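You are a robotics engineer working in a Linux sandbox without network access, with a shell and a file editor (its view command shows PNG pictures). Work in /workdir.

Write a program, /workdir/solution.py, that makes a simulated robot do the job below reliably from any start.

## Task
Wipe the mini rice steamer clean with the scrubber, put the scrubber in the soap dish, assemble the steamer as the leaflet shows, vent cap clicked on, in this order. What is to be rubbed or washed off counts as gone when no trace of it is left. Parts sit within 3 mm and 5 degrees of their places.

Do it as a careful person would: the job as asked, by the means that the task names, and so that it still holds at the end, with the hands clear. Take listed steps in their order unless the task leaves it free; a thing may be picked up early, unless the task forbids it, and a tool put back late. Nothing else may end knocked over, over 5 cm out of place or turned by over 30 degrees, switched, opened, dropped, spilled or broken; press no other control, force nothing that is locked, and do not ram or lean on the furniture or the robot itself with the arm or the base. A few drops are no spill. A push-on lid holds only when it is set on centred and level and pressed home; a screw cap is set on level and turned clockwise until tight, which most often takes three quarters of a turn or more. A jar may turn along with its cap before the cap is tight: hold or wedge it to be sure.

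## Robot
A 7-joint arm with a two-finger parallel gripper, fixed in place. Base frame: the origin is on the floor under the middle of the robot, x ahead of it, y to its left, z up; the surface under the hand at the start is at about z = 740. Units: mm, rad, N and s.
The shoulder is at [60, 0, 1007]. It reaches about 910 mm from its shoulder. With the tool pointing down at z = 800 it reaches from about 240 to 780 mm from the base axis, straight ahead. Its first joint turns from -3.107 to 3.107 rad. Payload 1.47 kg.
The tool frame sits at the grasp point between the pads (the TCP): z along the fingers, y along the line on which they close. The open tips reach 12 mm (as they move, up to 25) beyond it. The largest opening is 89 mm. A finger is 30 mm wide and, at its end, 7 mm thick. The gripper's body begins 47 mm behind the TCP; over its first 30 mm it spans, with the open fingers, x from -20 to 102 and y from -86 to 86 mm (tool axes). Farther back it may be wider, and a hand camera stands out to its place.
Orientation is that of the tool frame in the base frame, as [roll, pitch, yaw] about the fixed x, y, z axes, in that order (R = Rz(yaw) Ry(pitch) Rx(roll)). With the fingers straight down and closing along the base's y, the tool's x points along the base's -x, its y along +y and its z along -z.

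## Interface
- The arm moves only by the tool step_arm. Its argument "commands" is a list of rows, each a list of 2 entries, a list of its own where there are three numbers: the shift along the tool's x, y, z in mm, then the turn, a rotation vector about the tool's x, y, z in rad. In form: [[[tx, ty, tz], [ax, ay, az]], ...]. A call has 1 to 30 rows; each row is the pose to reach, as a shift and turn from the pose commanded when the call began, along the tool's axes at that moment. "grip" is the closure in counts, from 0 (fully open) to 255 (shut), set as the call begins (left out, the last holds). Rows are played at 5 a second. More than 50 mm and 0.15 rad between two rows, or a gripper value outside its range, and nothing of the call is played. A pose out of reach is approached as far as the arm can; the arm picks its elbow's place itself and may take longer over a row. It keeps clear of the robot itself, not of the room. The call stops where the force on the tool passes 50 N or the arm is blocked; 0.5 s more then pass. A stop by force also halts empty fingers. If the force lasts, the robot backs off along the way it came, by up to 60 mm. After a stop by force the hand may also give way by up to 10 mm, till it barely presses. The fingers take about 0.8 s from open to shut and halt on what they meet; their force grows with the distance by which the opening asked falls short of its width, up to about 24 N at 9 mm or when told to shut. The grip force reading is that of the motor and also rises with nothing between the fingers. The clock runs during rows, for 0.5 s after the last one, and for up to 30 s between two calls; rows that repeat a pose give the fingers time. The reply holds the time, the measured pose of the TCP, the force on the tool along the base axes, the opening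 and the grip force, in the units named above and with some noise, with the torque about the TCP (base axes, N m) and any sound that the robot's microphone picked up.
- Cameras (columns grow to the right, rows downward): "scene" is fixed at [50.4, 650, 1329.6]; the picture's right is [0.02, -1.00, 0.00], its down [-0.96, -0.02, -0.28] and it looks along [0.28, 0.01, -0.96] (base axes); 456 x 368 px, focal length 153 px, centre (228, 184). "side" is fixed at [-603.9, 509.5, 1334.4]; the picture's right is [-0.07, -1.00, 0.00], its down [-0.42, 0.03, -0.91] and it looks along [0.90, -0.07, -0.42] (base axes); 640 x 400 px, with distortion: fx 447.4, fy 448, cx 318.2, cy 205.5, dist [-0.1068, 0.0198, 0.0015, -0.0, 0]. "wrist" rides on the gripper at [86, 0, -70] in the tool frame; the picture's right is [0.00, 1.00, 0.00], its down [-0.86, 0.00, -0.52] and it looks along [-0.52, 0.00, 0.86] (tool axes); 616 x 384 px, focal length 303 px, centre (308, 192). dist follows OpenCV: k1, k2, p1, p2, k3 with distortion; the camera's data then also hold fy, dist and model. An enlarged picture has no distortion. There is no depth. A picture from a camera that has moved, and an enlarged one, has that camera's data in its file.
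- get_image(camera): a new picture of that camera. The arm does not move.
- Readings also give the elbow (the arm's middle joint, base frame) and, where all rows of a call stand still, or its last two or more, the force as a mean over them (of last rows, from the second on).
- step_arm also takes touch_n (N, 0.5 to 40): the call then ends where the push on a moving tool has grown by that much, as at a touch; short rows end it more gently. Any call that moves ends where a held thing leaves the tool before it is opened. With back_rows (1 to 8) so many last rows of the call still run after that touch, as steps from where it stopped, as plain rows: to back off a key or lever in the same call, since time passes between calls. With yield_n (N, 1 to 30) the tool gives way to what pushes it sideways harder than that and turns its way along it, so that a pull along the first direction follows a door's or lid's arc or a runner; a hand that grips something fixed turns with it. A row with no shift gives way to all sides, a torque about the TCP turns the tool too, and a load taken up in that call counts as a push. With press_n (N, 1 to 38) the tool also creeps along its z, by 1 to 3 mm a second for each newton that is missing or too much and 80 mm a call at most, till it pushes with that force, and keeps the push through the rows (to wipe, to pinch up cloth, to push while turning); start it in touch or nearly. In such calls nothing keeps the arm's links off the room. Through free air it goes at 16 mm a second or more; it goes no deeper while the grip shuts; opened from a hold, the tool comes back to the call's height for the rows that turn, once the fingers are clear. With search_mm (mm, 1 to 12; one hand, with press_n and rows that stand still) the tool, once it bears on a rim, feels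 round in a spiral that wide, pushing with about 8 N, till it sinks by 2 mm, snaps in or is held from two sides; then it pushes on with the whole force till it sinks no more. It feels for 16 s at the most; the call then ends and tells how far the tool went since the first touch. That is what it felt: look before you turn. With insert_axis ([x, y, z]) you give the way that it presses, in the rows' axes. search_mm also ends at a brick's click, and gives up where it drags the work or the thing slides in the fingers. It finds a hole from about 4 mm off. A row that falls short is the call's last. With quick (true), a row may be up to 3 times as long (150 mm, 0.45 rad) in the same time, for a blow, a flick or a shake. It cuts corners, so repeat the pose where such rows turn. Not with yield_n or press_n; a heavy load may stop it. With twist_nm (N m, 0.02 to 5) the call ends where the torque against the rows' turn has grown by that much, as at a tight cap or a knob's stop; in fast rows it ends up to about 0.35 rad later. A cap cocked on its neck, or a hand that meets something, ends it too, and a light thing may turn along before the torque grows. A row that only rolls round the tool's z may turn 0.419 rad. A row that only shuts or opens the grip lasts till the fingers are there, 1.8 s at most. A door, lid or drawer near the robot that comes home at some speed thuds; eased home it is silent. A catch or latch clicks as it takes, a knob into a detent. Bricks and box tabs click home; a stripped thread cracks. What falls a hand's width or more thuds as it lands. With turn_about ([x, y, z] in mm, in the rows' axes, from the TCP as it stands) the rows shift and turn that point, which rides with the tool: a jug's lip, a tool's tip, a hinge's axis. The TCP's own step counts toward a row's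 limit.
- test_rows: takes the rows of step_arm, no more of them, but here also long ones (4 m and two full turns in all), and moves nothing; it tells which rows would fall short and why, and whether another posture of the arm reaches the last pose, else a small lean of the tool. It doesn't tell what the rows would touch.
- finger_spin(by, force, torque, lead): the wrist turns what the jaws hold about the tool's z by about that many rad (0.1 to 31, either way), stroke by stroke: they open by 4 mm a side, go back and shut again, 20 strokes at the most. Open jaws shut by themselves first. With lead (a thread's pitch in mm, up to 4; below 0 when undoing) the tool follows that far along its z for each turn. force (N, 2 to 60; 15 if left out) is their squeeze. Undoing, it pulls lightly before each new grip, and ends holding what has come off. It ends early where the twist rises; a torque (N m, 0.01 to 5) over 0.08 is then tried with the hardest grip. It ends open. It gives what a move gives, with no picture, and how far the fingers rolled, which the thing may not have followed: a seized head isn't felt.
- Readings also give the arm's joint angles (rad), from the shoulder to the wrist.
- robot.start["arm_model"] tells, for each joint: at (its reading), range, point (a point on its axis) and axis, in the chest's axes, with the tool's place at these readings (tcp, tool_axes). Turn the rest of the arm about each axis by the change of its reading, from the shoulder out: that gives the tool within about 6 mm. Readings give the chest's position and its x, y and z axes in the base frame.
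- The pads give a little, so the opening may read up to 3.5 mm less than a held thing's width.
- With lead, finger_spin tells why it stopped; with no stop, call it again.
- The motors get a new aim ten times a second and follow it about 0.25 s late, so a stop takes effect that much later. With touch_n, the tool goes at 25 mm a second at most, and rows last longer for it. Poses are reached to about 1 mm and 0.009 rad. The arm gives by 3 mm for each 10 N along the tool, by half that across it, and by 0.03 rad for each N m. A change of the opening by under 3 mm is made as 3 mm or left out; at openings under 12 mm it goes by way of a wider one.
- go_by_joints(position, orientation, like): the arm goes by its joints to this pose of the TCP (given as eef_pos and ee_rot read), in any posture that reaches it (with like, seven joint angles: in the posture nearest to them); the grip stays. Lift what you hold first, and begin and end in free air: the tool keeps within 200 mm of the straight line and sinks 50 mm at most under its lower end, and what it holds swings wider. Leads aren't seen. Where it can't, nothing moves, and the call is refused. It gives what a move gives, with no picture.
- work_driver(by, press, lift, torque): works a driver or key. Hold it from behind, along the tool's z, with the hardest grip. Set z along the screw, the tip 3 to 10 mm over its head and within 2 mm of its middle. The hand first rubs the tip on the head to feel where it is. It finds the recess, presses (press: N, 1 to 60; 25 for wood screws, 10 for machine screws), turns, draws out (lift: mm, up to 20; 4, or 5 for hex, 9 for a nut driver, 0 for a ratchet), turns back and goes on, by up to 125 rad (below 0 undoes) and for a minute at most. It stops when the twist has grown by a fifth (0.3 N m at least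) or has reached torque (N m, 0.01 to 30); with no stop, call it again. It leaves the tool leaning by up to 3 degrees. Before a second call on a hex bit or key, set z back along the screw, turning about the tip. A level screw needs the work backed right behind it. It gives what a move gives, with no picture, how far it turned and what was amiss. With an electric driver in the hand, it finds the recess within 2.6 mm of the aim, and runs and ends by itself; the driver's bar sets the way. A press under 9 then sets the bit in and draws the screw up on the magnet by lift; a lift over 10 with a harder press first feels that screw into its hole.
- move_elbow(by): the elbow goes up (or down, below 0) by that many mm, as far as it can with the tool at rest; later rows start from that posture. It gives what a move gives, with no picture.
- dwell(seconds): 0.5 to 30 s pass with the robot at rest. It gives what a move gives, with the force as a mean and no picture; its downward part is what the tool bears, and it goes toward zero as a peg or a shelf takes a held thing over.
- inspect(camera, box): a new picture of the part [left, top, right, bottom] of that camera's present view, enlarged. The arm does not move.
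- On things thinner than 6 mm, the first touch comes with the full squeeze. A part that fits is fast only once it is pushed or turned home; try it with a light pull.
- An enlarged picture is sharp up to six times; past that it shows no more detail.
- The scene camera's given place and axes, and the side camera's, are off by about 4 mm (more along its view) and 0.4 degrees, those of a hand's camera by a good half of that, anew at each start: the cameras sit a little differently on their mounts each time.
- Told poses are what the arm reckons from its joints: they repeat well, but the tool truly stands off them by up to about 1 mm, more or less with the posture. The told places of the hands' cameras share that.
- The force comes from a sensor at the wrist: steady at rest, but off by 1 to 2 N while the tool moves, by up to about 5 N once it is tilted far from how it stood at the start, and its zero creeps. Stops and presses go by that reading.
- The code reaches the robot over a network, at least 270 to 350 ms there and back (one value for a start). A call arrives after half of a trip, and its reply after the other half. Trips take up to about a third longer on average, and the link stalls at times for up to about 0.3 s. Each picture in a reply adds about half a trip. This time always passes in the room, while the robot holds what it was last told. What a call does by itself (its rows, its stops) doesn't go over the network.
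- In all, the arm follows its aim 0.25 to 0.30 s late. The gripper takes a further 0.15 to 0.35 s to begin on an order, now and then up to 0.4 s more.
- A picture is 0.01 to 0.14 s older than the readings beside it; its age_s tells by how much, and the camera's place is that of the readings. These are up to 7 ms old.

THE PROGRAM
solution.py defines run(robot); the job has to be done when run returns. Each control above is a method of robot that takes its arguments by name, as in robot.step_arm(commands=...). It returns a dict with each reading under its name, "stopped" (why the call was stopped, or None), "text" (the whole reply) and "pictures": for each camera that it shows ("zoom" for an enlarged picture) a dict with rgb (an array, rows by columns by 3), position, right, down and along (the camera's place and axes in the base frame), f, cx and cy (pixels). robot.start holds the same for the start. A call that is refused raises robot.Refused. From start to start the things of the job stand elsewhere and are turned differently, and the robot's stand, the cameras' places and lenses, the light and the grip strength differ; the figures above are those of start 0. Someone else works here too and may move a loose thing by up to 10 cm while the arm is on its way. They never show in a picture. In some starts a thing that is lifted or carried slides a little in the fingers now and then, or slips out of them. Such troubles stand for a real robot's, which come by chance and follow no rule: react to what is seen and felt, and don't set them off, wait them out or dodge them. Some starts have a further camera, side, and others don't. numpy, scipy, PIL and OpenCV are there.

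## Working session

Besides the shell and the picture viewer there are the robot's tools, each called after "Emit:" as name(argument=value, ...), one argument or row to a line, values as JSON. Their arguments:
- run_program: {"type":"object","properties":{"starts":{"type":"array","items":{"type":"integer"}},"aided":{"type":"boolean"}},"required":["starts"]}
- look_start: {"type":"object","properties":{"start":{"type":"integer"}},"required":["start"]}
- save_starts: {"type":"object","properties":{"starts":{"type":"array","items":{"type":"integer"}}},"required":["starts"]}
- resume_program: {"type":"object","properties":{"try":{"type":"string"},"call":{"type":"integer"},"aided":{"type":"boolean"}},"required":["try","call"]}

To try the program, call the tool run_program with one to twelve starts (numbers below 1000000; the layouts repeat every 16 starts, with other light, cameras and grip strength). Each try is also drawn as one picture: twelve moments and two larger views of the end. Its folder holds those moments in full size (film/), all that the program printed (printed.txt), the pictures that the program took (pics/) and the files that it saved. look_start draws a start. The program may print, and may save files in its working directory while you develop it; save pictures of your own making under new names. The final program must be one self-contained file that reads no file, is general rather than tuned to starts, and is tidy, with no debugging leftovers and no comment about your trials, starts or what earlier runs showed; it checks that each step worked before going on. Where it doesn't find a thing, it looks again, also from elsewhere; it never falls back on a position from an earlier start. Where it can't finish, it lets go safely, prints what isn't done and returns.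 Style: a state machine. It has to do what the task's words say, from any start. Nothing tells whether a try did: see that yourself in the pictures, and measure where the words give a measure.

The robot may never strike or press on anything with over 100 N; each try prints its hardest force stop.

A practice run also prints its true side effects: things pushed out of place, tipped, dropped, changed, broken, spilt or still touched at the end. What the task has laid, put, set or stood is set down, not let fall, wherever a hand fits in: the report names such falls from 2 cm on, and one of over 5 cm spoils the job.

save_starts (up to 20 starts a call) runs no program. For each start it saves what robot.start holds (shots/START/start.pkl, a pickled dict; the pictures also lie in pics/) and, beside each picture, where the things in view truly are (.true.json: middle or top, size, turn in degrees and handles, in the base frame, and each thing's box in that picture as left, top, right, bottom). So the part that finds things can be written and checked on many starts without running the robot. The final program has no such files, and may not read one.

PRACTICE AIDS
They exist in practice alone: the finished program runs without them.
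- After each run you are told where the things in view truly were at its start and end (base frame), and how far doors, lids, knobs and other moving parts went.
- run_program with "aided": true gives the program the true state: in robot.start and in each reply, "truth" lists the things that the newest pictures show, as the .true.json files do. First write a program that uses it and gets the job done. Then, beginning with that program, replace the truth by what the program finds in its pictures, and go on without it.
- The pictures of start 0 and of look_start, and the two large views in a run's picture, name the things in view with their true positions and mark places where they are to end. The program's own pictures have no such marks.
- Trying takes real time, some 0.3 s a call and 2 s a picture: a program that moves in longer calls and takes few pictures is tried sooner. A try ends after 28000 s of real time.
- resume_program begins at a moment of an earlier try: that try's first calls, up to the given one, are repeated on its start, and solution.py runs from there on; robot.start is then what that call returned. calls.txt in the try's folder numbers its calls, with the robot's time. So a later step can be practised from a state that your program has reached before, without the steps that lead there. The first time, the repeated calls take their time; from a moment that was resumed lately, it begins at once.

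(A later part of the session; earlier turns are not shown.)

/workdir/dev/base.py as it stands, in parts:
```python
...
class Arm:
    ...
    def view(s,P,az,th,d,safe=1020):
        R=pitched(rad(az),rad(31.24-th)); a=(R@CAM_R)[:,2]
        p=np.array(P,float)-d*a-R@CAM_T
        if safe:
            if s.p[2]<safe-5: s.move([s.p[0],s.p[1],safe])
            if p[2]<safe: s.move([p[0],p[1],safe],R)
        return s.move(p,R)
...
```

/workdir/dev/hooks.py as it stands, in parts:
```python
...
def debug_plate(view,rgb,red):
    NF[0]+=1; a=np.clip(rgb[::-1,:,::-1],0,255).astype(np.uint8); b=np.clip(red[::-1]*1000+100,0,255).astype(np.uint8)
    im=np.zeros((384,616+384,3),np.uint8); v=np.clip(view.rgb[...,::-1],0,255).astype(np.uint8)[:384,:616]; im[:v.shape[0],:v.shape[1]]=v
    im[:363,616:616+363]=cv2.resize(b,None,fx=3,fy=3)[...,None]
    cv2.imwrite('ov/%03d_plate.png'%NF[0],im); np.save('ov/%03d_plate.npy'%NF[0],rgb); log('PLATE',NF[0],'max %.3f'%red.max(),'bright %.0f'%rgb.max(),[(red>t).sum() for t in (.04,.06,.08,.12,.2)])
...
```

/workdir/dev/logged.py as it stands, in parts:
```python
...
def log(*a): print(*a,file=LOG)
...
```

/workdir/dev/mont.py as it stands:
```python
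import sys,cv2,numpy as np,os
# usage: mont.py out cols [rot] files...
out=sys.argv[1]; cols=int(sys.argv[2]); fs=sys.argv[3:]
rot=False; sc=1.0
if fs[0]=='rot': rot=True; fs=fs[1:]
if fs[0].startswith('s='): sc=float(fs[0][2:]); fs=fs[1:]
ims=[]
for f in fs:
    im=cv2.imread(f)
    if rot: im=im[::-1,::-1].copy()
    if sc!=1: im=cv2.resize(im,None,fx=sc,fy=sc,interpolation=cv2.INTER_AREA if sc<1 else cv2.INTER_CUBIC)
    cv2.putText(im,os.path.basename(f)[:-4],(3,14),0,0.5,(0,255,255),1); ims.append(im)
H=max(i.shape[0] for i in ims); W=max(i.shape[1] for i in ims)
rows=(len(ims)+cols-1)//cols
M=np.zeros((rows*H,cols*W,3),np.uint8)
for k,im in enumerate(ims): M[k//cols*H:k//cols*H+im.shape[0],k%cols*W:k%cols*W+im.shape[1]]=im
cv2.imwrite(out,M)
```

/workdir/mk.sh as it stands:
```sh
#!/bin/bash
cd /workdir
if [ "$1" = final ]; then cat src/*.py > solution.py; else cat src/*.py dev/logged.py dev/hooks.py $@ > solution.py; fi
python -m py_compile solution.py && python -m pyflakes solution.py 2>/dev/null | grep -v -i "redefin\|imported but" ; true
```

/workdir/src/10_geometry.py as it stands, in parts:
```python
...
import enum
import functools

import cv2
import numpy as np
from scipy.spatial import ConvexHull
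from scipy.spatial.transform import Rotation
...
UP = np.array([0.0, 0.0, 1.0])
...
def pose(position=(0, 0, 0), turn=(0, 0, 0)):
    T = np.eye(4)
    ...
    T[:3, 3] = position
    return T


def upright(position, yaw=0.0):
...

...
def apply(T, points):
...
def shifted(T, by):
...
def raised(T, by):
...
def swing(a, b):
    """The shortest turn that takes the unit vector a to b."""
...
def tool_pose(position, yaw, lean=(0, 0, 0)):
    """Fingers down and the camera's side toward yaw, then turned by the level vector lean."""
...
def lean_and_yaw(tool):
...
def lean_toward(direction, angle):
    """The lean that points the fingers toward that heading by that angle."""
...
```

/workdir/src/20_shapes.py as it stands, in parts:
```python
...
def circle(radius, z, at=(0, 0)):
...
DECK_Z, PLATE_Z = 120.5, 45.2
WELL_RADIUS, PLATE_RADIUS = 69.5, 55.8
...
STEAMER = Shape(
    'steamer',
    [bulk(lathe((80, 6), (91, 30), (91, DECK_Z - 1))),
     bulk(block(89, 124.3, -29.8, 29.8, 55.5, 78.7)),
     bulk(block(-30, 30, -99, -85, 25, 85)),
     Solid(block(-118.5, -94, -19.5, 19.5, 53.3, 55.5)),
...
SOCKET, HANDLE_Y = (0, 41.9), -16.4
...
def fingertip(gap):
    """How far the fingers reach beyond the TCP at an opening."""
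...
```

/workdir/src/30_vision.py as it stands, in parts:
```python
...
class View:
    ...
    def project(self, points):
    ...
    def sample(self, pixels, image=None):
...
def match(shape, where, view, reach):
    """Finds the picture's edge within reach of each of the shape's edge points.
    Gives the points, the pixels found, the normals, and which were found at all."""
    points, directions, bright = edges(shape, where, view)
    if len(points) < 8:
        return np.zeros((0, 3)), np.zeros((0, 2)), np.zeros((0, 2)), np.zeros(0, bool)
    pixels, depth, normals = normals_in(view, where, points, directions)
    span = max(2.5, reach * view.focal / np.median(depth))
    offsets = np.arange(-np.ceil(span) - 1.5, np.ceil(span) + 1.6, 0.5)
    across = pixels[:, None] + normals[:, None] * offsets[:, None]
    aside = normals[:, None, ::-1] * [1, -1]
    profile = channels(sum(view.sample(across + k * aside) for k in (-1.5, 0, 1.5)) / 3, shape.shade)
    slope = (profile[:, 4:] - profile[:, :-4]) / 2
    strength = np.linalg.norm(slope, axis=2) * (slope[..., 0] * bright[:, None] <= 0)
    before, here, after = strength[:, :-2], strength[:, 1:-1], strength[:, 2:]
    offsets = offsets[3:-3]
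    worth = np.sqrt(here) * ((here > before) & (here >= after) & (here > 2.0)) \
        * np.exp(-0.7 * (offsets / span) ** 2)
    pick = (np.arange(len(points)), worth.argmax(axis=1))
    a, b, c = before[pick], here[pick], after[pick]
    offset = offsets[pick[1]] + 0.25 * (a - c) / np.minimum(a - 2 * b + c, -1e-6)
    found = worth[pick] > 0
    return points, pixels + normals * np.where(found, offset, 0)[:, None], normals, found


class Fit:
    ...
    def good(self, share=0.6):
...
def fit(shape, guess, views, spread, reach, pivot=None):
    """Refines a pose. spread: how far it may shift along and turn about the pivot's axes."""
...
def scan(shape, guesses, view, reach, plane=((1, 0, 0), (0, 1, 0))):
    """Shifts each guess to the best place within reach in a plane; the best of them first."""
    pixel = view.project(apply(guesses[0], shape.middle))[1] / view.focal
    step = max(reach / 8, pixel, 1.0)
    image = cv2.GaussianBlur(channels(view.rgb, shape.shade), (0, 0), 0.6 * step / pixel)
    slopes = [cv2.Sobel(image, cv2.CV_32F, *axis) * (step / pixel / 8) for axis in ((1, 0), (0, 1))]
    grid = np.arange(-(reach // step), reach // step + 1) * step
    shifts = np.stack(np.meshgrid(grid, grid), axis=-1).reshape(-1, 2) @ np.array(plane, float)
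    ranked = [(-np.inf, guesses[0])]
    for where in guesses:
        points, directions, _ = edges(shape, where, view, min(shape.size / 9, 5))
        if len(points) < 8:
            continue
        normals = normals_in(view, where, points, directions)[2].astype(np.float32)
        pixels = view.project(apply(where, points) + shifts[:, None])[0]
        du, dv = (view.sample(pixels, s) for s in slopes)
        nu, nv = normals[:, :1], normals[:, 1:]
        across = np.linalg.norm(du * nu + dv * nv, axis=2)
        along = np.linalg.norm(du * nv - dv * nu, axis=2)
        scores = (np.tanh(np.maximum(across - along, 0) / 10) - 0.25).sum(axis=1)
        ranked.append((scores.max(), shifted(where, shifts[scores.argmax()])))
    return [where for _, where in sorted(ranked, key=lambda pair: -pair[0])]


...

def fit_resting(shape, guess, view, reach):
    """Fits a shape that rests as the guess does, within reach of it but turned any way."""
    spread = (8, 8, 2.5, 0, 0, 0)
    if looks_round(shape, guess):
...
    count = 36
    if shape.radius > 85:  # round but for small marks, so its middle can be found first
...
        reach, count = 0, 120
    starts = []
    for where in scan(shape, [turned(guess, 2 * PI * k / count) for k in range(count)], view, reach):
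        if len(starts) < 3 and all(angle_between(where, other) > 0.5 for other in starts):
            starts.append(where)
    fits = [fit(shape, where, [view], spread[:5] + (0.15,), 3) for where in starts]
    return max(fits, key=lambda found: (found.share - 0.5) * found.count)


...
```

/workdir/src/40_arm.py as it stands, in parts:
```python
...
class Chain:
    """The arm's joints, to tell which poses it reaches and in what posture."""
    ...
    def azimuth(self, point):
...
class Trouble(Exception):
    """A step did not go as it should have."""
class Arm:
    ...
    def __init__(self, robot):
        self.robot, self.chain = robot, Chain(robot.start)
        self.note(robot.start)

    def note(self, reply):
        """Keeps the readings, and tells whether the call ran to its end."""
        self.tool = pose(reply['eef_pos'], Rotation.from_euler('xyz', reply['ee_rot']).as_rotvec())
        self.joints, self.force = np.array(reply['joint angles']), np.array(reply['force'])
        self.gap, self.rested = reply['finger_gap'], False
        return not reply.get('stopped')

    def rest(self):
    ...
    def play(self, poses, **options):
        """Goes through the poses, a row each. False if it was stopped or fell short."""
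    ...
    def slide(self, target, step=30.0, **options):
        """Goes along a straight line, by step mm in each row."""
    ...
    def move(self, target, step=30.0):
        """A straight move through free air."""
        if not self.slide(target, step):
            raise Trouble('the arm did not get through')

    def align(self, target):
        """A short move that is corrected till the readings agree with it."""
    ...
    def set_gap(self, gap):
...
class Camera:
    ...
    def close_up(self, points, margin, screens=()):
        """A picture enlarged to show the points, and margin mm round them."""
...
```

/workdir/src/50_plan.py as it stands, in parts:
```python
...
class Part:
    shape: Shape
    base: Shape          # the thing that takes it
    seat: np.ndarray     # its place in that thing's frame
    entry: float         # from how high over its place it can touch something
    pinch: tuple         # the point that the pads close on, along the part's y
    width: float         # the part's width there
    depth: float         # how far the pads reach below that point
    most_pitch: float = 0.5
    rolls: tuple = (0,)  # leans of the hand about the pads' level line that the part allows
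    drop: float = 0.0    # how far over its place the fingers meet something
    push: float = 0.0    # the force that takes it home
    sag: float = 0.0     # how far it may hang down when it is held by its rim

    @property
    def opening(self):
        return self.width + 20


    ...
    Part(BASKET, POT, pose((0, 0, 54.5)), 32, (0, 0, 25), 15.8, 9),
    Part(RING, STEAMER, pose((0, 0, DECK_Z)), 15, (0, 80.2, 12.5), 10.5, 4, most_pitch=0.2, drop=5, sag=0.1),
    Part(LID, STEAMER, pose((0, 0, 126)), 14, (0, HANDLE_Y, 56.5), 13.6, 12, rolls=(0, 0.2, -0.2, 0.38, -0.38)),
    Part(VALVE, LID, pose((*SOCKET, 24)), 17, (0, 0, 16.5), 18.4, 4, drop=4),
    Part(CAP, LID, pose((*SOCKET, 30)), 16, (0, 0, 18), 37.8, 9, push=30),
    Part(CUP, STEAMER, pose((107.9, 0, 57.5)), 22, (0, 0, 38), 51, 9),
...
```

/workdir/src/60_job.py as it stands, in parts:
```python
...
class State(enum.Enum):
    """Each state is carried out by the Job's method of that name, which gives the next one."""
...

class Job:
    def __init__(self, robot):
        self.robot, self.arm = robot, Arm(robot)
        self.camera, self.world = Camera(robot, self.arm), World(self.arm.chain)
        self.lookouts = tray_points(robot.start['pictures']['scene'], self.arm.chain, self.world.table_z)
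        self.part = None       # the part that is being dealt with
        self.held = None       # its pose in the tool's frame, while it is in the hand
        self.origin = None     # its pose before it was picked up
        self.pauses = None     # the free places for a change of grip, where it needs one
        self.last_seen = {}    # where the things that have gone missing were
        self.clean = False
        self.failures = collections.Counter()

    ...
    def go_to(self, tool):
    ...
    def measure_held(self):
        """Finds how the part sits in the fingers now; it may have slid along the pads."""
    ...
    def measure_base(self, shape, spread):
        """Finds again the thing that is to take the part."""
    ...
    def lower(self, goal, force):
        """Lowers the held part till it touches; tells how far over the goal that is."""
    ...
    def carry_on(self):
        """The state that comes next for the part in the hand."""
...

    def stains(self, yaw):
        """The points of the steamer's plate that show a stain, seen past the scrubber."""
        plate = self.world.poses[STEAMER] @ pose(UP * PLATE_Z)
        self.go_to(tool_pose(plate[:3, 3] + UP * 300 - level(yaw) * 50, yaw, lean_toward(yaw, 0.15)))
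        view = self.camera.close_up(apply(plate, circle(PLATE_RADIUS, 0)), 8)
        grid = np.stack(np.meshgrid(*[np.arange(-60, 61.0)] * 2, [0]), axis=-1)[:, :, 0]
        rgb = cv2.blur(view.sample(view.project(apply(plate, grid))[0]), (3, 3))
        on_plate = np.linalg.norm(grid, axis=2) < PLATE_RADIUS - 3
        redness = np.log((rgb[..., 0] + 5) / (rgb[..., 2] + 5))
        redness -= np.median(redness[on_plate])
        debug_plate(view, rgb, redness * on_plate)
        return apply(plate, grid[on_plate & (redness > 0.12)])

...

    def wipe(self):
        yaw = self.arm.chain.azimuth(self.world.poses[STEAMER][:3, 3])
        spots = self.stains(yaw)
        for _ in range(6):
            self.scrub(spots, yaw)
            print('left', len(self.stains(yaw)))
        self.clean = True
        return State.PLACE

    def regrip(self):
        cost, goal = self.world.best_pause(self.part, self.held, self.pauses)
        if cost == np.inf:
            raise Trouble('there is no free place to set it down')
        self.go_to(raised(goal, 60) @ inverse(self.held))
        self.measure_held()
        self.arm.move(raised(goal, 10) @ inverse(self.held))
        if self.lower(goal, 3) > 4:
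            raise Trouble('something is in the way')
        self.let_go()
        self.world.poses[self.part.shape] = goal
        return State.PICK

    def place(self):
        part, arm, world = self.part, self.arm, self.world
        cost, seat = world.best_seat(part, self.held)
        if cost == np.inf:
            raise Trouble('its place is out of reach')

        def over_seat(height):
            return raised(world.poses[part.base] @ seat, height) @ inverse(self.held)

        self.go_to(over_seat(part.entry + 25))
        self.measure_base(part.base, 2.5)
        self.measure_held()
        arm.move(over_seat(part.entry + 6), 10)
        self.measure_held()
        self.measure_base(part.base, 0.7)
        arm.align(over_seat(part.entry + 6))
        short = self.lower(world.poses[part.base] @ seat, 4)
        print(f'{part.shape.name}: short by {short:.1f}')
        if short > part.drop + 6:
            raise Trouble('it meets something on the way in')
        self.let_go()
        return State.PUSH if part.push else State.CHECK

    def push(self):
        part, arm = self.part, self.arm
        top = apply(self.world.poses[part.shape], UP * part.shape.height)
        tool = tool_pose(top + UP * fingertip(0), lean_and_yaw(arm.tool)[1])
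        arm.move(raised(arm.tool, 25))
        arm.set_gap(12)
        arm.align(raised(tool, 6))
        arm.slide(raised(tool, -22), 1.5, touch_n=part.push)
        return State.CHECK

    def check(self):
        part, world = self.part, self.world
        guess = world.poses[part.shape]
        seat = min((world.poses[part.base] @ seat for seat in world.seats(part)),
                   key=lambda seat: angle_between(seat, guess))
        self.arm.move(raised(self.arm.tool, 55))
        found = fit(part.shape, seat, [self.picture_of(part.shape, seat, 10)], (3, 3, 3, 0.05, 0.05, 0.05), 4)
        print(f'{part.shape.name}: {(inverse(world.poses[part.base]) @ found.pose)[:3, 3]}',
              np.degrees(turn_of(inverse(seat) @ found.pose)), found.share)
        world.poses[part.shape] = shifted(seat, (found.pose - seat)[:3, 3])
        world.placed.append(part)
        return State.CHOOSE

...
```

View /workdir/v/a.png

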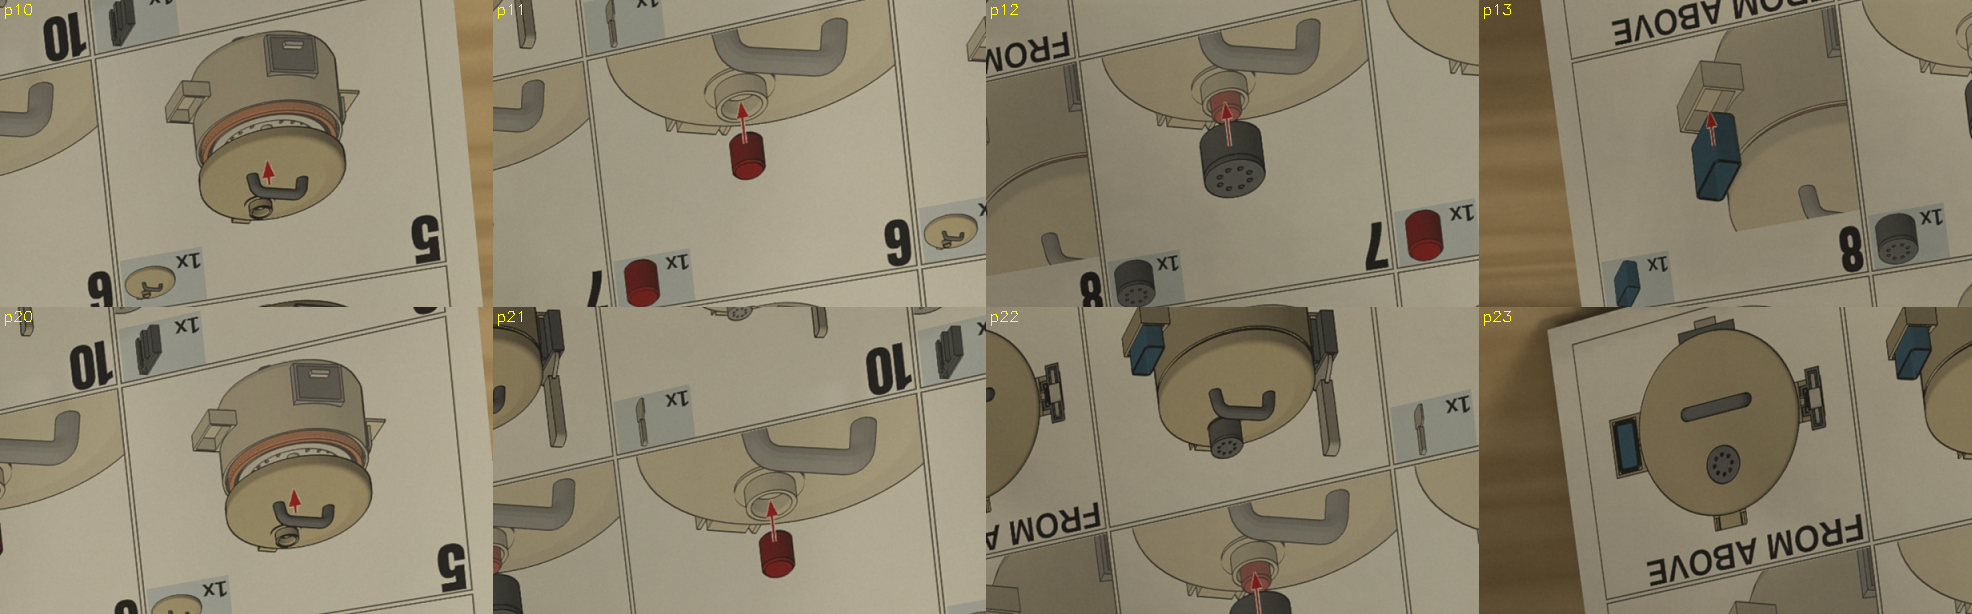

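```bash
cd /workdir && cat > dev/ed.py <<'EOF'
def sub(f,a,b,n=1):
    f='/workdir/src/'+[x for x in __import__('os').listdir('/workdir/src') if x.startswith(f)][0]
    s=open(f).read(); assert s.count(a)>=1,(f,a); assert n==0 or s.count(a)==1,(f,a,s.count(a)); open(f,'w').write(s.replace(a,b))
def cut(f,a,b,new):
    f='/workdir/src/'+[x for x in __import__('os').listdir('/workdir/src') if x.startswith(f)][0]
    s=open(f).read(); assert s.count(a)==1,(a,s.count(a)); i=s.index(a); j=s.index(b,i+1) if b else len(s); open(f,'w').write(s[:i]+new+s[j:])
EOF
python - <<'EOF'
exec(open('/workdir/dev/ed.py').read())
sub('50',"pose((0, 0, 126)), 14,","pose((0, 0, 130.5)), 13,")
sub('50',"pose((*SOCKET, 24)), 17, (0, 0, 16.5), 18.4, 4, drop=4)","pose((*SOCKET, 29.7)), 12, (0, 0, 16.5), 18.4, 4)")
sub('50',"pose((*SOCKET, 30)), 16, (0, 0, 18), 37.8, 9, push=30)","pose((*SOCKET, 30)), 21, (0, 0, 18), 37.8, 9, clicks=True)")
sub('50',"    push: float = 0.0    # the force that takes it home\n","    clicks: bool = False\n")
sub('50',"pose((0, 0, DECK_Z)), 15,","pose((0, 0, DECK_Z + 0.5)), 15,")
sub('30',"""        return fit(shape, scan(shape, [guess], view, reach)[0], [view], spread, 3)
""","""        return best_fit(shape, scan(shape, [guess], view, reach), view, spread)
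""")
sub('30',"guess = fit(shape, scan(shape, [guess], view, reach)[0], [view], spread, 3).pose","guess = best_fit(shape, scan(shape, [guess], view, reach), view, spread).pose")
sub('30',"""    fits = [fit(shape, where, [view], spread[:5] + (0.15,), 3) for where in starts]
    return max(fits, key=lambda found: (found.share - 0.5) * found.count)
""","""    return best_fit(shape, starts, view, spread[:5] + (0.15,))
""")
sub('30',"""    ranked = [(-np.inf, guesses[0])]
""","""    ranked = []
""")
sub('30',"""        if len(points) < 8:
            continue
""","""        if len(points) < 8:
            ranked.append((-np.inf, where))
            continue
""")
sub('30',"def fit_resting(",'''def best_fit(shape, starts, view, spread):
    """The best of the fits from several first guesses."""
    fits = [fit(shape, where, [view], spread, 3) for where in starts]
    if not any(found.good(0.9) for found in fits):
        fits += [fit(shape, found.pose, [view], spread, 7) for found in fits]
    return max(fits, key=lambda found: (found.share - 0.5) * found.count)


def fit_resting(''')
sub('40',"""        self.gap, self.rested = reply['finger_gap'], False
        return not reply.get('stopped')
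""","""        self.gap, self.rested, self.stopped = reply['finger_gap'], False, bool(reply.get('stopped'))
        self.sounds += re.findall(r'heard: *(.*)', reply.get('text', ''))
        return not self.stopped
""")
sub('40',"self.robot, self.chain = robot, Chain(robot.start)","self.robot, self.chain, self.sounds = robot, Chain(robot.start), []")
sub('10',"import functools\n","import functools\nimport re\n")
sub('40','''        """A straight move through free air."""
        if not self.slide(target, step):
''','''        """A straight move through free air. One that begins under load takes a second go."""
        if not self.slide(target, step) and (self.stopped or not self.slide(target, step)):
''')
cut('60',"    def stains(self, yaw):","    def regrip(",'''    def wipe(self):
        """One look at the plate, and one round of rubbing unless it has come clean."""
        steamer = self.world.poses[STEAMER]
        yaw = self.arm.chain.azimuth(steamer[:3, 3])
        plate = upright(apply(steamer, UP * PLATE_Z), yaw)
        self.go_to(tool_pose(apply(plate, (-50, 0, 300)), yaw, lean_toward(yaw, 0.15)))
        self.measure_base(STEAMER, 2.5)
        plate[:3, 3] = apply(self.world.poses[STEAMER], UP * PLATE_Z)
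        spots = stains(self.camera.close_up(apply(plate, circle(PLATE_RADIUS, 0)), 8), plate)
        if self.rounds and len(spots) < 4:
            self.clean = True
            return self.carry_on()
        if self.rounds >= 4 + self.failures[self.part]:
            raise Trouble('the stain does not come off')
        path = strokes(spots if len(spots) > 50 or self.rounds else circle(PLATE_RADIUS, 0))

        def hand_at(point):
            tool = tool_pose((0, 0, 0), yaw)
            tool = pose(turn=swing((tool @ self.held)[:3, 2], UP)) @ tool
            return shifted(tool, apply(plate, point) - (tool @ self.held)[:3, 3])

        self.go_to(raised(hand_at(path[0]), 100))
        self.measure_held()
        self.arm.move(raised(hand_at(path[0]), 100))
        self.arm.slide(raised(hand_at(path[0]), 12), 5, touch_n=6)
        if abs(self.lower(hand_at(path[0]) @ self.held, 3)) > 4:
            raise Trouble('it does not reach the plate')
        for first in range(0, len(path), 30):
            height = (self.arm.tool - hand_at(path[0]))[2, 3]
            if not self.arm.play([raised(hand_at(point), height) for point in path[first:first + 30]],
                                 press_n=6):
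                raise Trouble('it is caught on something')
        self.rounds += 1
        self.arm.move(raised(self.arm.tool, 25), 10)
        return State.WIPE

''')
sub('60',"        self.clean = False\n","        self.rounds = 0        # of rubbing\n        self.clean = False\n")
sub('60',"class Job:",'''def stains(view, plate):
    """The points of the plate, in its own frame, that are redder than the metal."""
    grid = np.stack(np.meshgrid(*[np.arange(-60, 61.0)] * 2, [0]), axis=-1)[:, :, 0]
    radii = np.linalg.norm(grid, axis=2, keepdims=True)
    nearest = grid * np.minimum(1, (PLATE_RADIUS - 3) / np.maximum(radii, 1))
    rgb = cv2.blur(view.sample(view.project(apply(plate, nearest))[0]), (3, 3))
    redness = np.log((rgb[..., 0] + 5) / (rgb[..., 2] + 5))
    debug_plate(view, rgb, redness - median_filter(redness, 21))
    stained = (redness > np.median(redness) + 0.2) | (redness > median_filter(redness, 21) + 0.05)
    return grid[stained & (radii[..., 0] < PLATE_RADIUS - 3)]


def strokes(spots):
    """A path for the scrubber over spots of the plate. It goes to and fro along y, the way
    in which the pads hold it most firmly, and advances slowly along x."""
    middle = (spots.max(axis=0) + spots.min(axis=0)) / 2
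    half_x, half_y, _ = np.maximum(np.ptp(spots, axis=0) / 2 - [10, 5, 0], [2, 13, 0])
    share = np.linspace(0, 1, 30 * max(3, int(half_x * half_y / 200)))
    path = middle + np.c_[half_x * (2 * share - 1),
                          half_y * np.sin(share * len(share) * 9 / half_y), 0 * share]
    return path * np.minimum(1, 38 / np.maximum(np.linalg.norm(path, axis=1, keepdims=True), 1))


class Job:''')
sub('10',"from scipy.spatial import ConvexHull","from scipy.ndimage import median_filter\nfrom scipy.spatial import ConvexHull")
sub('60',"        return State.PUSH if part.push else State.CHECK","        return State.PUSH if part.clicks else State.CHECK")
cut('60',"    def push(self):","    def check(",'''    def push(self):
        """Presses on the part with shut fingers, ever harder, till it is heard to snap home."""
        part, arm = self.part, self.arm
        top = apply(self.world.poses[part.shape], UP * part.shape.height)
        tool = tool_pose(top + UP * fingertip(0), lean_and_yaw(arm.tool)[1])
        arm.move(raised(arm.tool, 28))
        arm.set_gap(12)
        arm.move(raised(tool, 8))
        arm.align(raised(tool, 8))
        arm.slide(raised(tool, -5), 2, touch_n=3)
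        arm.sounds.clear()
        for force in (12, 20, 28, 36):
            arm.play([arm.tool] * 8, press_n=force)
            if arm.sounds:
                break
        arm.move(raised(tool, 10))
        return State.CHECK

''')
EOF
cat > /tmp/r.py <<'EOF'
RESUME='/workdir/runs/012_start0/st/343.pkl'
def PATCH(j): j.arm.sounds=[]; j.rounds=1
EOF
./mk.sh /tmp/r.py; grep -n "^ *34[234]" runs/012_start0/calls.txt | cut -c1-150
```

```text
342:342 587.3 s step_arm
343:343 589.4 s step_arm
344:344 591.2 s step_arm
```

Emit:
resume_program(
  try="012_start0",
  call=343,
  aided=true,
)

```text
start 0: the program ran to its end; ended at 913 s after 211 calls; force stops 0; side effects: mini paddle is still touched; picture: runs/013_start0/film.png
truly, at the start (base frame, mm): scrubber middle [350.0, 709.0, 809.0], turned 135.0 degrees; mini rice steamer middle [396.0, 485.0, 812.0], turned -40.0 degrees; wand dish top [257.0, 344.0, 744.0], turned -133.0 degrees; mini steamer pot middle [151.0, 579.0, 787.0], turned 135.0 degrees; steam basket middle [561.0, 122.0, 761.0], turned 134.0 degrees; sealing ring middle [619.0, 320.0, 752.0], turned -46.0 degrees; mini steamer lid middle [205.0, 767.0, 776.0], turned 73.0 degrees; steam valve middle [76.0, 702.0, 754.0], turned 135.0 degrees; drip cup middle [332.0, 267.0, 764.0], turned -31.0 degrees; paddle holder middle [23.0, 644.0, 771.0], turned 30.0 degrees; mini rice paddle middle [722.0, 217.0, 750.0], turned 84.0 degrees; vent cap middle [508.0, 238.0, 757.0], turned 134.0 degrees
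truly, at the end (base frame, mm): scrubber middle [257.0, 346.0, 809.0], turned -168.0 degrees; mini rice steamer middle [396.0, 485.0, 812.0], turned -40.0 degrees; wand dish top [257.0, 344.0, 744.0], turned -133.0 degrees; mini steamer pot middle [394.0, 487.0, 829.0], turned 125.0 degrees; steam basket middle [394.0, 487.0, 858.0], turned 170.0 degrees; sealing ring middle [392.0, 486.0, 870.0], turned -10.0 degrees; mini steamer lid middle [398.0, 491.0, 903.0], turned -39.0 degrees; steam valve middle [420.0, 518.0, 911.0], turned 96.0 degrees; drip cup middle [477.0, 419.0, 824.0], turned -40.0 degrees; paddle holder middle [311.0, 555.0, 824.0], turned -40.0 degrees; mini rice paddle middle [304.0, 560.0, 931.0], turned -39.0 degrees; vent cap middle [420.0, 518.0, 915.0], turned 171.0 degrees; dish tray middle [180.0, 685.0, 746.0], turned -45.0 degrees; soap dish middle [257.0, 344.0, 747.0], turned -133.0 degrees; leaflet middle [684.0, 663.0, 873.0], turned -33.0 degrees
vent cap: [ 0.37 42.14 30.12] [-0.06 -0.41  0.01] 0.98828125
drip cup: short by 3.6
drip cup: [107.79   0.31  60.41] [ 0.04 -0.44  0.04] 1.0
paddle holder: short by -0.4
paddle holder: [-106.33   -0.05   55.32] [-0.07 -0.05  0.16] 0.9791666666666666
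paddle: short by 51.2
place (paddle): it meets something on the way in
paddle: short by 51.3
place (paddle): it meets something on the way in
paddle: short by 51.1
place (paddle): it meets something on the way in
paddle: short by 51.3
place (paddle): it meets something on the way in
paddle: short by 51.3
place (paddle): it meets something on the way in
paddle: short by 51.4
place (paddle): it meets something on the way in
paddle: short by 51.2
place (paddle): it meets something on the way in
Not done: paddle
```

```bash
cd /workdir && L=runs/013_start0/log.txt; grep -v "dwell\|inspect\|get_image" $L | sed -n 1,14p | cut -c1-170;  awk '/== pick paddle call/{c++} c>=1' $L | grep -v "dwell\|inspect\|get_image" | sed -n 1,62p | cut -c1-170; ls runs/013_start0/ov | grep jpg | tr '\n' ' '
```

```text
== push vent cap call 343
  344 591s step_arm {'commands': 1} [420.4, 518.6, 963.6] F [-0.3, 0.2, 0.1] M [-0.03, -0.04, 0.0] gap 49.9 gf 0.0   
  345 593s step_arm {'commands': 4, 'grip': 221} [420.4, 518.5, 963.4] F [-0.6, 0.2, -0.1] M [-0.03, -0.09, 0.0] gap 12.1 gf 0.0   
  346 594s step_arm {'commands': 1} [420.2, 517.3, 962.1] F [-0.5, 0.4, 0.0] M [-0.05, -0.08, 0.0] gap 12.1 gf 0.1   
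  347 596s step_arm {'commands': 7, 'touch_n': 3} [420.4, 518.4, 954.5] F [-0.4, -0.3, 0.3] M [0.02, -0.05, 0.01] gap 12.1 gf 0.0 q [ 0.74  0.61  0.33  1.26 -0.2   1.3  -
  348 598s step_arm {'commands': 8, 'press_n': 12} [420.7, 518.3, 953.2] F [-2.6, -3.9, 11.7] M [-0.2, 0.07, 0.02] gap 12.1 gf 0.0   heard: snap
  349 600s step_arm {'commands': 1} [419.5, 518.7, 955.3] F [-0.6, 0.2, -0.3] M [-0.02, -0.09, 0.0] gap 12.1 gf 0.1   
  350 601s step_arm {'commands': 1} [420.6, 517.4, 964.4] F [-0.6, 0.1, 0.0] M [-0.01, -0.09, 0.0] gap 12.1 gf 0.1   
== check vent cap call 350
  351 602s step_arm {'commands': 2} [420.5, 517.3, 1018.6] F [-0.3, -0.4, -0.5] M [0.07, -0.05, 0.0] gap 12.1 gf 0.0   
FIT 001_check_cap 0.99 n256 [420.4 518.2 901.6] y36.2 t0.4 d [ 0.4 -0.   0.1] [ 0.2 -0.4  0. ] T [420.0, 518.0, 915.0] y171.0 t0 z[901.0, 928.0]
>> vent cap: [ 0.37 42.14 30.12] [-0.06 -0.41  0.01] 0.98828125
== choose vent cap call 353
== pick drip cup call 353
== pick paddle call 416
  417 715s step_arm {'commands': 4, 'grip': 150} [306.8, 557.4, 910.3] F [-0.7, 0.1, -0.3] M [0.0, -0.1, 0.01] gap 36.3 gf 0.0   
  418 717s step_arm {'commands': 5} [306.2, 557.7, 994.0] F [-0.6, 0.0, -0.1] M [0.0, -0.08, 0.01] gap 36.3 gf 0.0   
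  419 722s step_arm {'commands': 21} [640.8, 198.0, 997.0] F [-0.7, -0.2, -0.2] M [0.05, -0.09, 0.01] gap 36.3 gf 0.1   
  420 724s step_arm {'commands': 6} [736.5, 229.4, 874.1] F [-0.7, 0.2, -0.4] M [-0.01, -0.11, 0.0] gap 36.3 gf 0.0   
FIT 026_pick_paddle 0.85 n94 [722.4 216.9 744.7] y44.8 t0.0 d [-0.  -0.5  0. ] [ 0.  0. -0.] T [722.0, 216.0, 750.0] y84.0 t90 z[744.0, 757.0]
  423 728s step_arm {'commands': 3} [735.9, 229.9, 794.8] F [-0.8, 0.1, 0.1] M [-0.01, -0.12, -0.01] gap 36.3 gf 0.1   
FIT 027_pick_paddle 0.94 n71 [722.1 216.7 744.9] y44.7 t0.0 d [-0.3 -0.2  0.2] [ 0.   0.  -0.1] T [722.0, 216.0, 750.0] y84.0 t90 z[744.0, 757.0]
FIT 028_pick_paddle 0.88 n165 [722.3 216.8 745.1] y44.8 t0.0 d [0.2 0.2 0.1] [0.  0.  0.1] T [722.0, 216.0, 750.0] y84.0 t90 z[744.0, 757.0]
  426 732s step_arm {'commands': 6, 'touch_n': 5} [735.6, 229.7, 774.8] F [-0.7, 0.1, -0.1] M [0.01, -0.11, 0.0] gap 36.3 gf 0.1   
  427 734s step_arm {'commands': 4, 'grip': 255} [735.6, 229.7, 775.0] F [-0.7, 0.1, 0.0] M [0.0, -0.09, 0.0] gap 17.9 gf 24.3   
  428 736s step_arm {'commands': 4} [735.2, 230.2, 804.0] F [-1.0, 0.2, -0.3] M [-0.01, -0.14, 0.0] gap 17.9 gf 24.1   
  429 739s step_arm {'commands': 10} [734.6, 229.6, 999.4] F [-1.1, 0.3, -0.1] M [-0.03, -0.15, -0.01] gap 17.9 gf 23.7   
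  430 740s step_arm {'commands': 4} [640.0, 198.2, 998.6] F [-0.8, 0.7, -0.3] M [-0.08, -0.1, 0.0] gap 17.9 gf 24.6   
== regrip paddle call 430
  431 742s move_elbow {'by': 150} [641.2, 198.4, 998.8] F [-0.8, 0.2, -0.2] M [0.0, -0.11, 0.0] gap 17.9 gf 24.1   out of reach, approached as far as the arm can: row 1
  432 748s step_arm {'commands': 27} [600.7, 292.1, 998.7] F [-0.5, -0.1, 0.1] M [0.03, -0.07, 0.01] gap 17.9 gf 24.1   
  433 750s go_by_joints {} [601.8, 292.3, 999.3] F [-0.6, 0.1, -0.3] M [0.0, -0.09, 0.02] gap 17.9 gf 24.0 q [ 0.56  0.61 -0.02  1.09 -0.13  1.53  2.13]  
  434 752s step_arm {'commands': 6} [618.2, 300.7, 833.4] F [-0.9, 0.2, -1.1] M [-0.05, -0.13, 0.03] gap 17.9 gf 24.0   
FIT 029_measure_held_paddle 0.90 n31 [618.5 319.  805.2] y-89.8 t0.5 d [ 0.4  0.2 -1.3] [-0.   0.   0.1] T [619.0, 320.0, 809.0] y-60.0 t90 z[802.0, 816.0]
  437 755s step_arm {'commands': 2} [619.1, 302.9, 782.2] F [-0.7, 0.0, -0.5] M [0.0, -0.1, 0.02] gap 17.9 gf 24.1   
  438 757s step_arm {'commands': 5, 'touch_n': 3} [618.5, 302.1, 775.5] F [-0.4, 0.2, 0.0] M [-0.07, -0.07, 0.02] gap 17.9 gf 23.5 q [ 0.57  0.85 -0.04  1.33 -0.13  1.04 
  439 759s step_arm {'commands': 4, 'grip': 173} [619.6, 301.9, 775.3] F [-0.9, 0.2, -0.1] M [-0.01, -0.13, 0.03] gap 28.9 gf 0.0   
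== pick paddle call 439
  440 761s step_arm {'commands': 4, 'grip': 150} [619.6, 301.9, 775.3] F [-0.7, 0.1, -0.1] M [-0.01, -0.09, 0.02] gap 36.7 gf 0.1   
  441 764s step_arm {'commands': 12} [619.1, 301.8, 994.9] F [-1.4, 0.0, -0.2] M [0.01, -0.2, 0.04] gap 36.7 gf 0.0   
  442 766s step_arm {'commands': 1} [601.9, 292.8, 997.0] F [-0.1, 0.1, 0.1] M [0.0, -0.01, 0.0] gap 36.7 gf 0.0   
  443 772s step_arm {'commands': 30} [601.8, 283.9, 996.0] F [-0.9, 0.0, 0.0] M [0.02, -0.1, -0.03] gap 36.7 gf 0.0   
  444 776s step_arm {'commands': 15} [601.5, 281.3, 996.3] F [-0.9, 0.5, 0.0] M [0.02, -0.07, -0.1] gap 36.7 gf 0.0   
  445 778s step_arm {'commands': 5} [618.6, 290.1, 873.1] F [-0.5, 0.2, -0.3] M [0.05, -0.02, -0.05] gap 36.7 gf 0.1   
FIT 030_pick_paddle 0.95 n81 [620.  321.1 744.1] y-90.4 t0.0 d [ 1.   0.7 -0. ] [ 0.   0.  -0.4] T [620.0, 321.0, 750.0] y-53.0 t90 z[744.0, 757.0]
  448 782s step_arm {'commands': 3} [619.3, 290.4, 793.9] F [-1.7, 0.0, -0.1] M [0.03, -0.11, -0.18] gap 36.7 gf 0.0   
FIT 031_pick_paddle 0.83 n77 [619.4 320.6 744.3] y-90.3 t0.0 d [-0.6 -0.4  0.1] [0.  0.  0.1] T [620.0, 321.0, 750.0] y-53.0 t90 z[744.0, 757.0]
FIT 032_pick_paddle 0.93 n158 [619.7 321.5 743.2] y-90.3 t0.0 d [ 0.3  0.8 -1. ] [ 0.  0. -0.] T [620.0, 321.0, 750.0] y-53.0 t90 z[744.0, 757.0]
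  451 784s step_arm {'commands': 1} [619.7, 290.4, 793.4] F [-0.8, 0.4, -0.1] M [0.01, -0.05, -0.09] gap 36.7 gf 0.1   
  453 788s step_arm {'commands': 6, 'touch_n': 5} [620.1, 291.7, 771.3] F [-0.6, 0.1, 0.1] M [0.0, -0.04, -0.06] gap 36.7 gf 0.0   
  454 790s step_arm {'commands': 4, 'grip': 255} [620.1, 291.7, 771.6] F [-0.9, 0.2, 0.4] M [-0.01, -0.06, -0.09] gap 17.6 gf 24.2   
  455 792s step_arm {'commands': 4} [619.9, 291.2, 801.8] F [-0.6, 0.8, -0.7] M [0.0, -0.03, -0.05] gap 17.6 gf 24.1   
  456 794s step_arm {'commands': 10} [619.2, 291.0, 997.1] F [-1.0, 0.7, -0.2] M [-0.05, -0.06, -0.1] gap 17.6 gf 23.4   
  457 796s step_arm {'commands': 1} [602.1, 282.0, 996.4] F [-1.1, 0.3, -0.1] M [-0.03, -0.07, -0.11] gap 17.6 gf 23.6   
== place paddle call 457
  458 797s move_elbow {'by': 150} [602.3, 282.1, 996.8] F [-0.5, 0.3, -0.1] M [-0.03, -0.02, -0.04] gap 17.6 gf 24.1   out of reach, approached as far as the arm can: row
  459 804s step_arm {'commands': 28} [272.5, 540.1, 1079.4] F [-1.0, -0.4, -0.3] M [0.06, -0.11, 0.08] gap 17.2 gf 23.8   
  460 806s step_arm {'commands': 4} [285.5, 575.6, 986.6] F [-0.8, -0.2, -0.4] M [0.03, -0.09, 0.07] gap 17.2 gf 24.1   
FIT 033_measure_base_holder 0.99 n309 [310.6 554.5 796.8] y-39.3 t0.0 d [-0.2 -0.   0.2] [0.  0.  0.3] T [311.0, 555.0, 823.0] y-40.0 t0 z[796.0, 851.0]
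FIT 034_measure_held_paddle 0.45 n49 [309.1 555.5 954.6] y-42.2 t87.4 d [-0.8 -0.   3.3] [ 0.1  2.5 -0. ] T [303.0, 561.0, 964.0] y-40.0 t1 z[884.0, 1044.0]
FIT 035_measure_held_paddle 0.85 n41 [308.  556.7 965.3] y134.5 t90.6 d [ 1.1  0.1 -1.6] [ 0.3 -0.7 -0.1] T [303.0, 561.0, 964.0] y-40.0 t1 z[884.0, 1044.0]
FIT 036_measure_held_paddle 0.80 n40 [310.3 554.6 966.5] y-38.7 t86.8 d [ 1.5  0.  -4.5] [ 0.3 -0.4 -0.1] T [303.0, 561.0, 964.0] y-40.0 t1 z[884.0, 1044.0]
FIT 037_measure_held_paddle 0.93 n42 [305.7 558.5 963.8] y140.2 t94.1 d [-3.   0.   0.7] [ 0.2  2.6 -0.1] T [303.0, 561.0, 964.0] y-40.0 t1 z[884.0, 1044.0]
FIT 038_measure_held_paddle 0.86 n42 [307.4 557.2 965.2] y137.3 t91.4 d [-1.8  0.1  0.2] [ 0.3  2.  -0.1] T [303.0, 561.0, 964.0] y-40.0 t1 z[884.0, 1044.0]
  464 809s step_arm {'commands': 3} [288.2, 573.9, 963.3] F [-0.6, 0.1, -0.4] M [0.0, -0.09, 0.04] gap 17.2 gf 24.2   
FIT 039_measure_held_paddle 0.88 n42 [307.3 558.  938.5] y-29.0 t89.4 d [-0.1  0.1 -0.6] [ 0.1  0.6 -0. ] T [305.0, 560.0, 939.0] y-39.0 t3 z[858.0, 1019.0]
FIT 040_measure_base_holder 0.84 n155 [310.5 554.6 796.8] y-39.3 t0.0 d [-0.1  0.1 -0. ] [0. 0. 0.] T [311.0, 555.0, 823.0] y-40.0 t0 z[796.0, 851.0]
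  468 813s step_arm {'commands': 1} [288.8, 572.6, 961.3] F [-0.7, 0.1, -0.2] M [0.01, -0.08, 0.04] gap 17.2 gf 24.7   
  470 816s step_arm {'commands': 21, 'touch_n': 4} [288.2, 573.1, 954.9] F [-0.4, 0.1, 0.8] M [0.01, -0.07, 0.03] gap 17.2 gf 23.9 q [ 1.14  0.81  0.45  0.99 -0.74  1.72 
>> paddle: short by 51.2
!! Trouble('it meets something on the way in')
>> place (paddle): it meets something on the way in
== recover paddle call 470
  471 818s step_arm {'commands': 4} [288.1, 572.2, 1033.1] F [-0.9, 0.2, -0.5] M [-0.02, -0.11, 0.04] gap 17.2 gf 23.8   
  472 819s step_arm {'commands': 2} [273.2, 536.0, 1074.0] F [-0.7, 0.1, 0.0] M [0.0, -0.06, 0.03] gap 17.2 gf 23.8   
== place paddle call 472
001_check_cap.jpg 002_pick_cup.jpg 003_pick_cup.jpg 004_pick_cup.jpg 005_measure_base_steamer.jpg 006_measure_held_cup.jpg 007_measure_held_cup.jpg 008_measure_base_steamer.jpg 009_check_cup.jpg 010_pick_holder.jpg 011_pick_holder.jpg 012_pick_holder.jpg 013_measure_base_steamer.jpg 014_measure_held_holder.jpg 015_measure_held_holder.jpg 016_measure_held_holder.jpg 017_measure_held_holder.jpg 018_measure_held_holder.jpg 019_measure_held_holder.jpg 020_measure_held_holder.jpg 021_measure_held_holder.jpg 022_measure_held_holder.jpg 023_measure_held_holder.jpg 024_measure_base_steamer.jpg 025_check_holder.jpg 026_pick_paddle.jpg 027_pick_paddle.jpg 028_pick_paddle.jpg 029_measure_held_paddle.jpg 030_pick_paddle.jpg 031_pick_paddle.jpg 032_pick_paddle.jpg 033_measure_base_holder.jpg 034_measure_held_paddle.jpg 035_measure_held_paddle.jpg 036_measure_held_paddle.jpg 037_measure_held_paddle.jpg 038_measure_held_paddle.jpg 039_measure_held_paddle.jpg 040_measure_base_holder.jpg 041_measure_base_holder.jpg 042_measure_held_paddle.jpg 043_measure_held_paddle.jpg 044_measure_base_holder.jpg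 045_measure_base_holder.jpg 046_measure_held_paddle.jpg 047_measure_held_paddle.jpg 048_measure_base_holder.jpg 049_measure_base_holder.jpg 050_measure_held_paddle.jpg 051_measure_held_paddle.jpg 052_measure_base_holder.jpg 053_measure_base_holder.jpg 054_measure_held_paddle.jpg 055_measure_held_paddle.jpg 056_measure_base_holder.jpg 057_measure_base_holder.jpg 058_measure_held_paddle.jpg 059_measure_held_paddle.jpg 060_measure_base_holder.jpg 061_measure_base_holder.jpg 062_measure_held_paddle.jpg 063_measure_held_paddle.jpg 064_measure_base_holder.jpg 
```

```bash
cd /workdir && rm -f v/a.png; O=runs/013_start0/ov; python dev/mont.py v/a.png 3 $O/027*.jpg $O/029*.jpg $O/031*.jpg $O/033*.jpg $O/037*.jpg $O/039*.jpg $O/007*.jpg $O/023*.jpg $O/024*.jpg; grep "FIT 0[012]" runs/013_start0/log.txt | grep "cup\|holder" | cut -c1-170
```

```text
FIT 002_pick_cup 0.99 n157 [332.3 267.6 741.2] y149.3 t0.0 d [-1.4  0.9  2.3] [ 0.   0.  -0.2] T [332.0, 267.0, 764.0] y-31.0 t0 z[740.0, 788.0]
FIT 003_pick_cup 0.79 n157 [332.1 267.5 741.3] y149.7 t0.0 d [-0.2 -0.1  0.1] [0.  0.  0.3] T [332.0, 267.0, 764.0] y-31.0 t0 z[740.0, 788.0]
FIT 004_pick_cup 0.89 n314 [332.2 267.6 741.3] y149.7 t0.0 d [0.1 0.  0. ] [ 0.  0. -0.] T [332.0, 267.0, 764.0] y-31.0 t0 z[740.0, 788.0]
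FIT 006_measure_held_cup 1.00 n101 [476.2 418.4 845.9] y140.9 t2.6 d [-0.8 -0.6 -0.4] [ 0.4 -2.6 -0. ] T [476.0, 418.0, 868.0] y-39.0 t0 z[844.0, 892.0]
FIT 007_measure_held_cup 1.00 n101 [476.8 419.3 826.8] y140.7 t0.3 d [ 0.1  0.  -0. ] [-0.1  0.1 -0. ] T [476.0, 419.0, 849.0] y-39.0 t3 z[824.0, 874.0]
FIT 009_check_cup 1.00 n97 [476.7 418.5 801.5] y140.7 t0.4 d [0.1 0.3 2.9] [0.2 0.4 0. ] T [477.0, 419.0, 824.0] y-40.0 t0 z[800.0, 848.0]
FIT 010_pick_holder 1.00 n366 [ 23.1 644.5 744.8] y29.9 t0.0 d [-0.7  0.5  0.4] [ 0.   0.  -0.4] T [23.0, 644.0, 771.0] y30.0 t0 z[744.0, 799.0]
FIT 011_pick_holder 1.00 n357 [ 23.4 644.7 744.6] y29.9 t0.0 d [ 0.3  0.2 -0.2] [ 0.   0.  -0.1] T [23.0, 644.0, 771.0] y30.0 t0 z[744.0, 799.0]
FIT 012_pick_holder 1.00 n723 [ 23.1 644.5 744.9] y29.9 t0.0 d [-0.3 -0.2  0.3] [0. 0. 0.] T [23.0, 644.0, 771.0] y30.0 t0 z[744.0, 799.0]
FIT 014_measure_held_holder 0.76 n292 [313.5 552.9 859.4] y-39.3 t1.3 d [-2.2 -0.1  3.2] [-0.  -1.1 -0.1] T [311.0, 554.0, 887.0] y-39.0 t0 z[859.0, 915.0]
FIT 015_measure_held_holder 0.82 n292 [311.6 553.9 859.7] y-39.3 t0.5 d [ 0.4 -0.5 -2.2] [ 0.3 -2.7 -0.1] T [311.0, 554.0, 887.0] y-39.0 t0 z[859.0, 915.0]
FIT 016_measure_held_holder 0.82 n292 [311.6 553.9 859.7] y-39.3 t0.5 d [ 1.5 -0.5 -0.4] [ 0.3  0.7 -0.1] T [311.0, 554.0, 887.0] y-39.0 t0 z[859.0, 915.0]
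FIT 017_measure_held_holder 0.82 n292 [311.6 553.9 859.6] y-39.3 t0.5 d [-0.7 -0.5 -3.8] [ 0.3 -6.1 -0.1] T [311.0, 554.0, 887.0] y-39.0 t0 z[859.0, 915.0]
FIT 018_measure_held_holder 0.71 n294 [314.7 551.9 858.4] y-39.3 t1.7 d [ 0.6 -0.1  1.2] [ 0.1  2.  -0.1] T [311.0, 554.0, 887.0] y-39.0 t0 z[859.0, 915.0]
FIT 019_measure_held_holder 0.85 n292 [310.2 555.  843.9] y-39.3 t0.5 d [ 0.  0. -0.] [ 0.   0.1 -0. ] T [310.0, 555.0, 871.0] y-39.0 t0 z[843.0, 899.0]
FIT 020_measure_held_holder 0.85 n292 [310.3 555.  843.8] y-39.3 t0.6 d [ 2.   0.  -3.3] [ 0.  -3.3 -0. ] T [310.0, 555.0, 871.0] y-39.0 t0 z[843.0, 899.0]
FIT 021_measure_held_holder 0.86 n292 [310.3 555.  843.8] y-39.3 t0.6 d [ 1.6  0.  -1.6] [ 0.1  0.1 -0. ] T [310.0, 555.0, 871.0] y-39.0 t0 z[843.0, 899.0]
FIT 022_measure_held_holder 0.85 n292 [310.3 555.  843.8] y-39.3 t0.7 d [ 0.7  0.  -4.9] [ 0.  -6.7 -0. ] T [310.0, 555.0, 871.0] y-39.0 t0 z[843.0, 899.0]
FIT 023_measure_held_holder 0.36 n294 [308.7 556.2 838.8] y-39.3 t7.8 d [-1.4 -0.1 -2.7] [ 0.  -6.4 -0. ] T [310.0, 555.0, 871.0] y-39.0 t0 z[843.0, 899.0]
FIT 025_check_holder 0.98 n336 [310.9 554.5 796.6] y-39.4 t0.1 d [ 0.  -0.1 -0.2] [-0.1  0.   0.2] T [311.0, 555.0, 823.0] y-40.0 t0 z[796.0, 851.0]
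```

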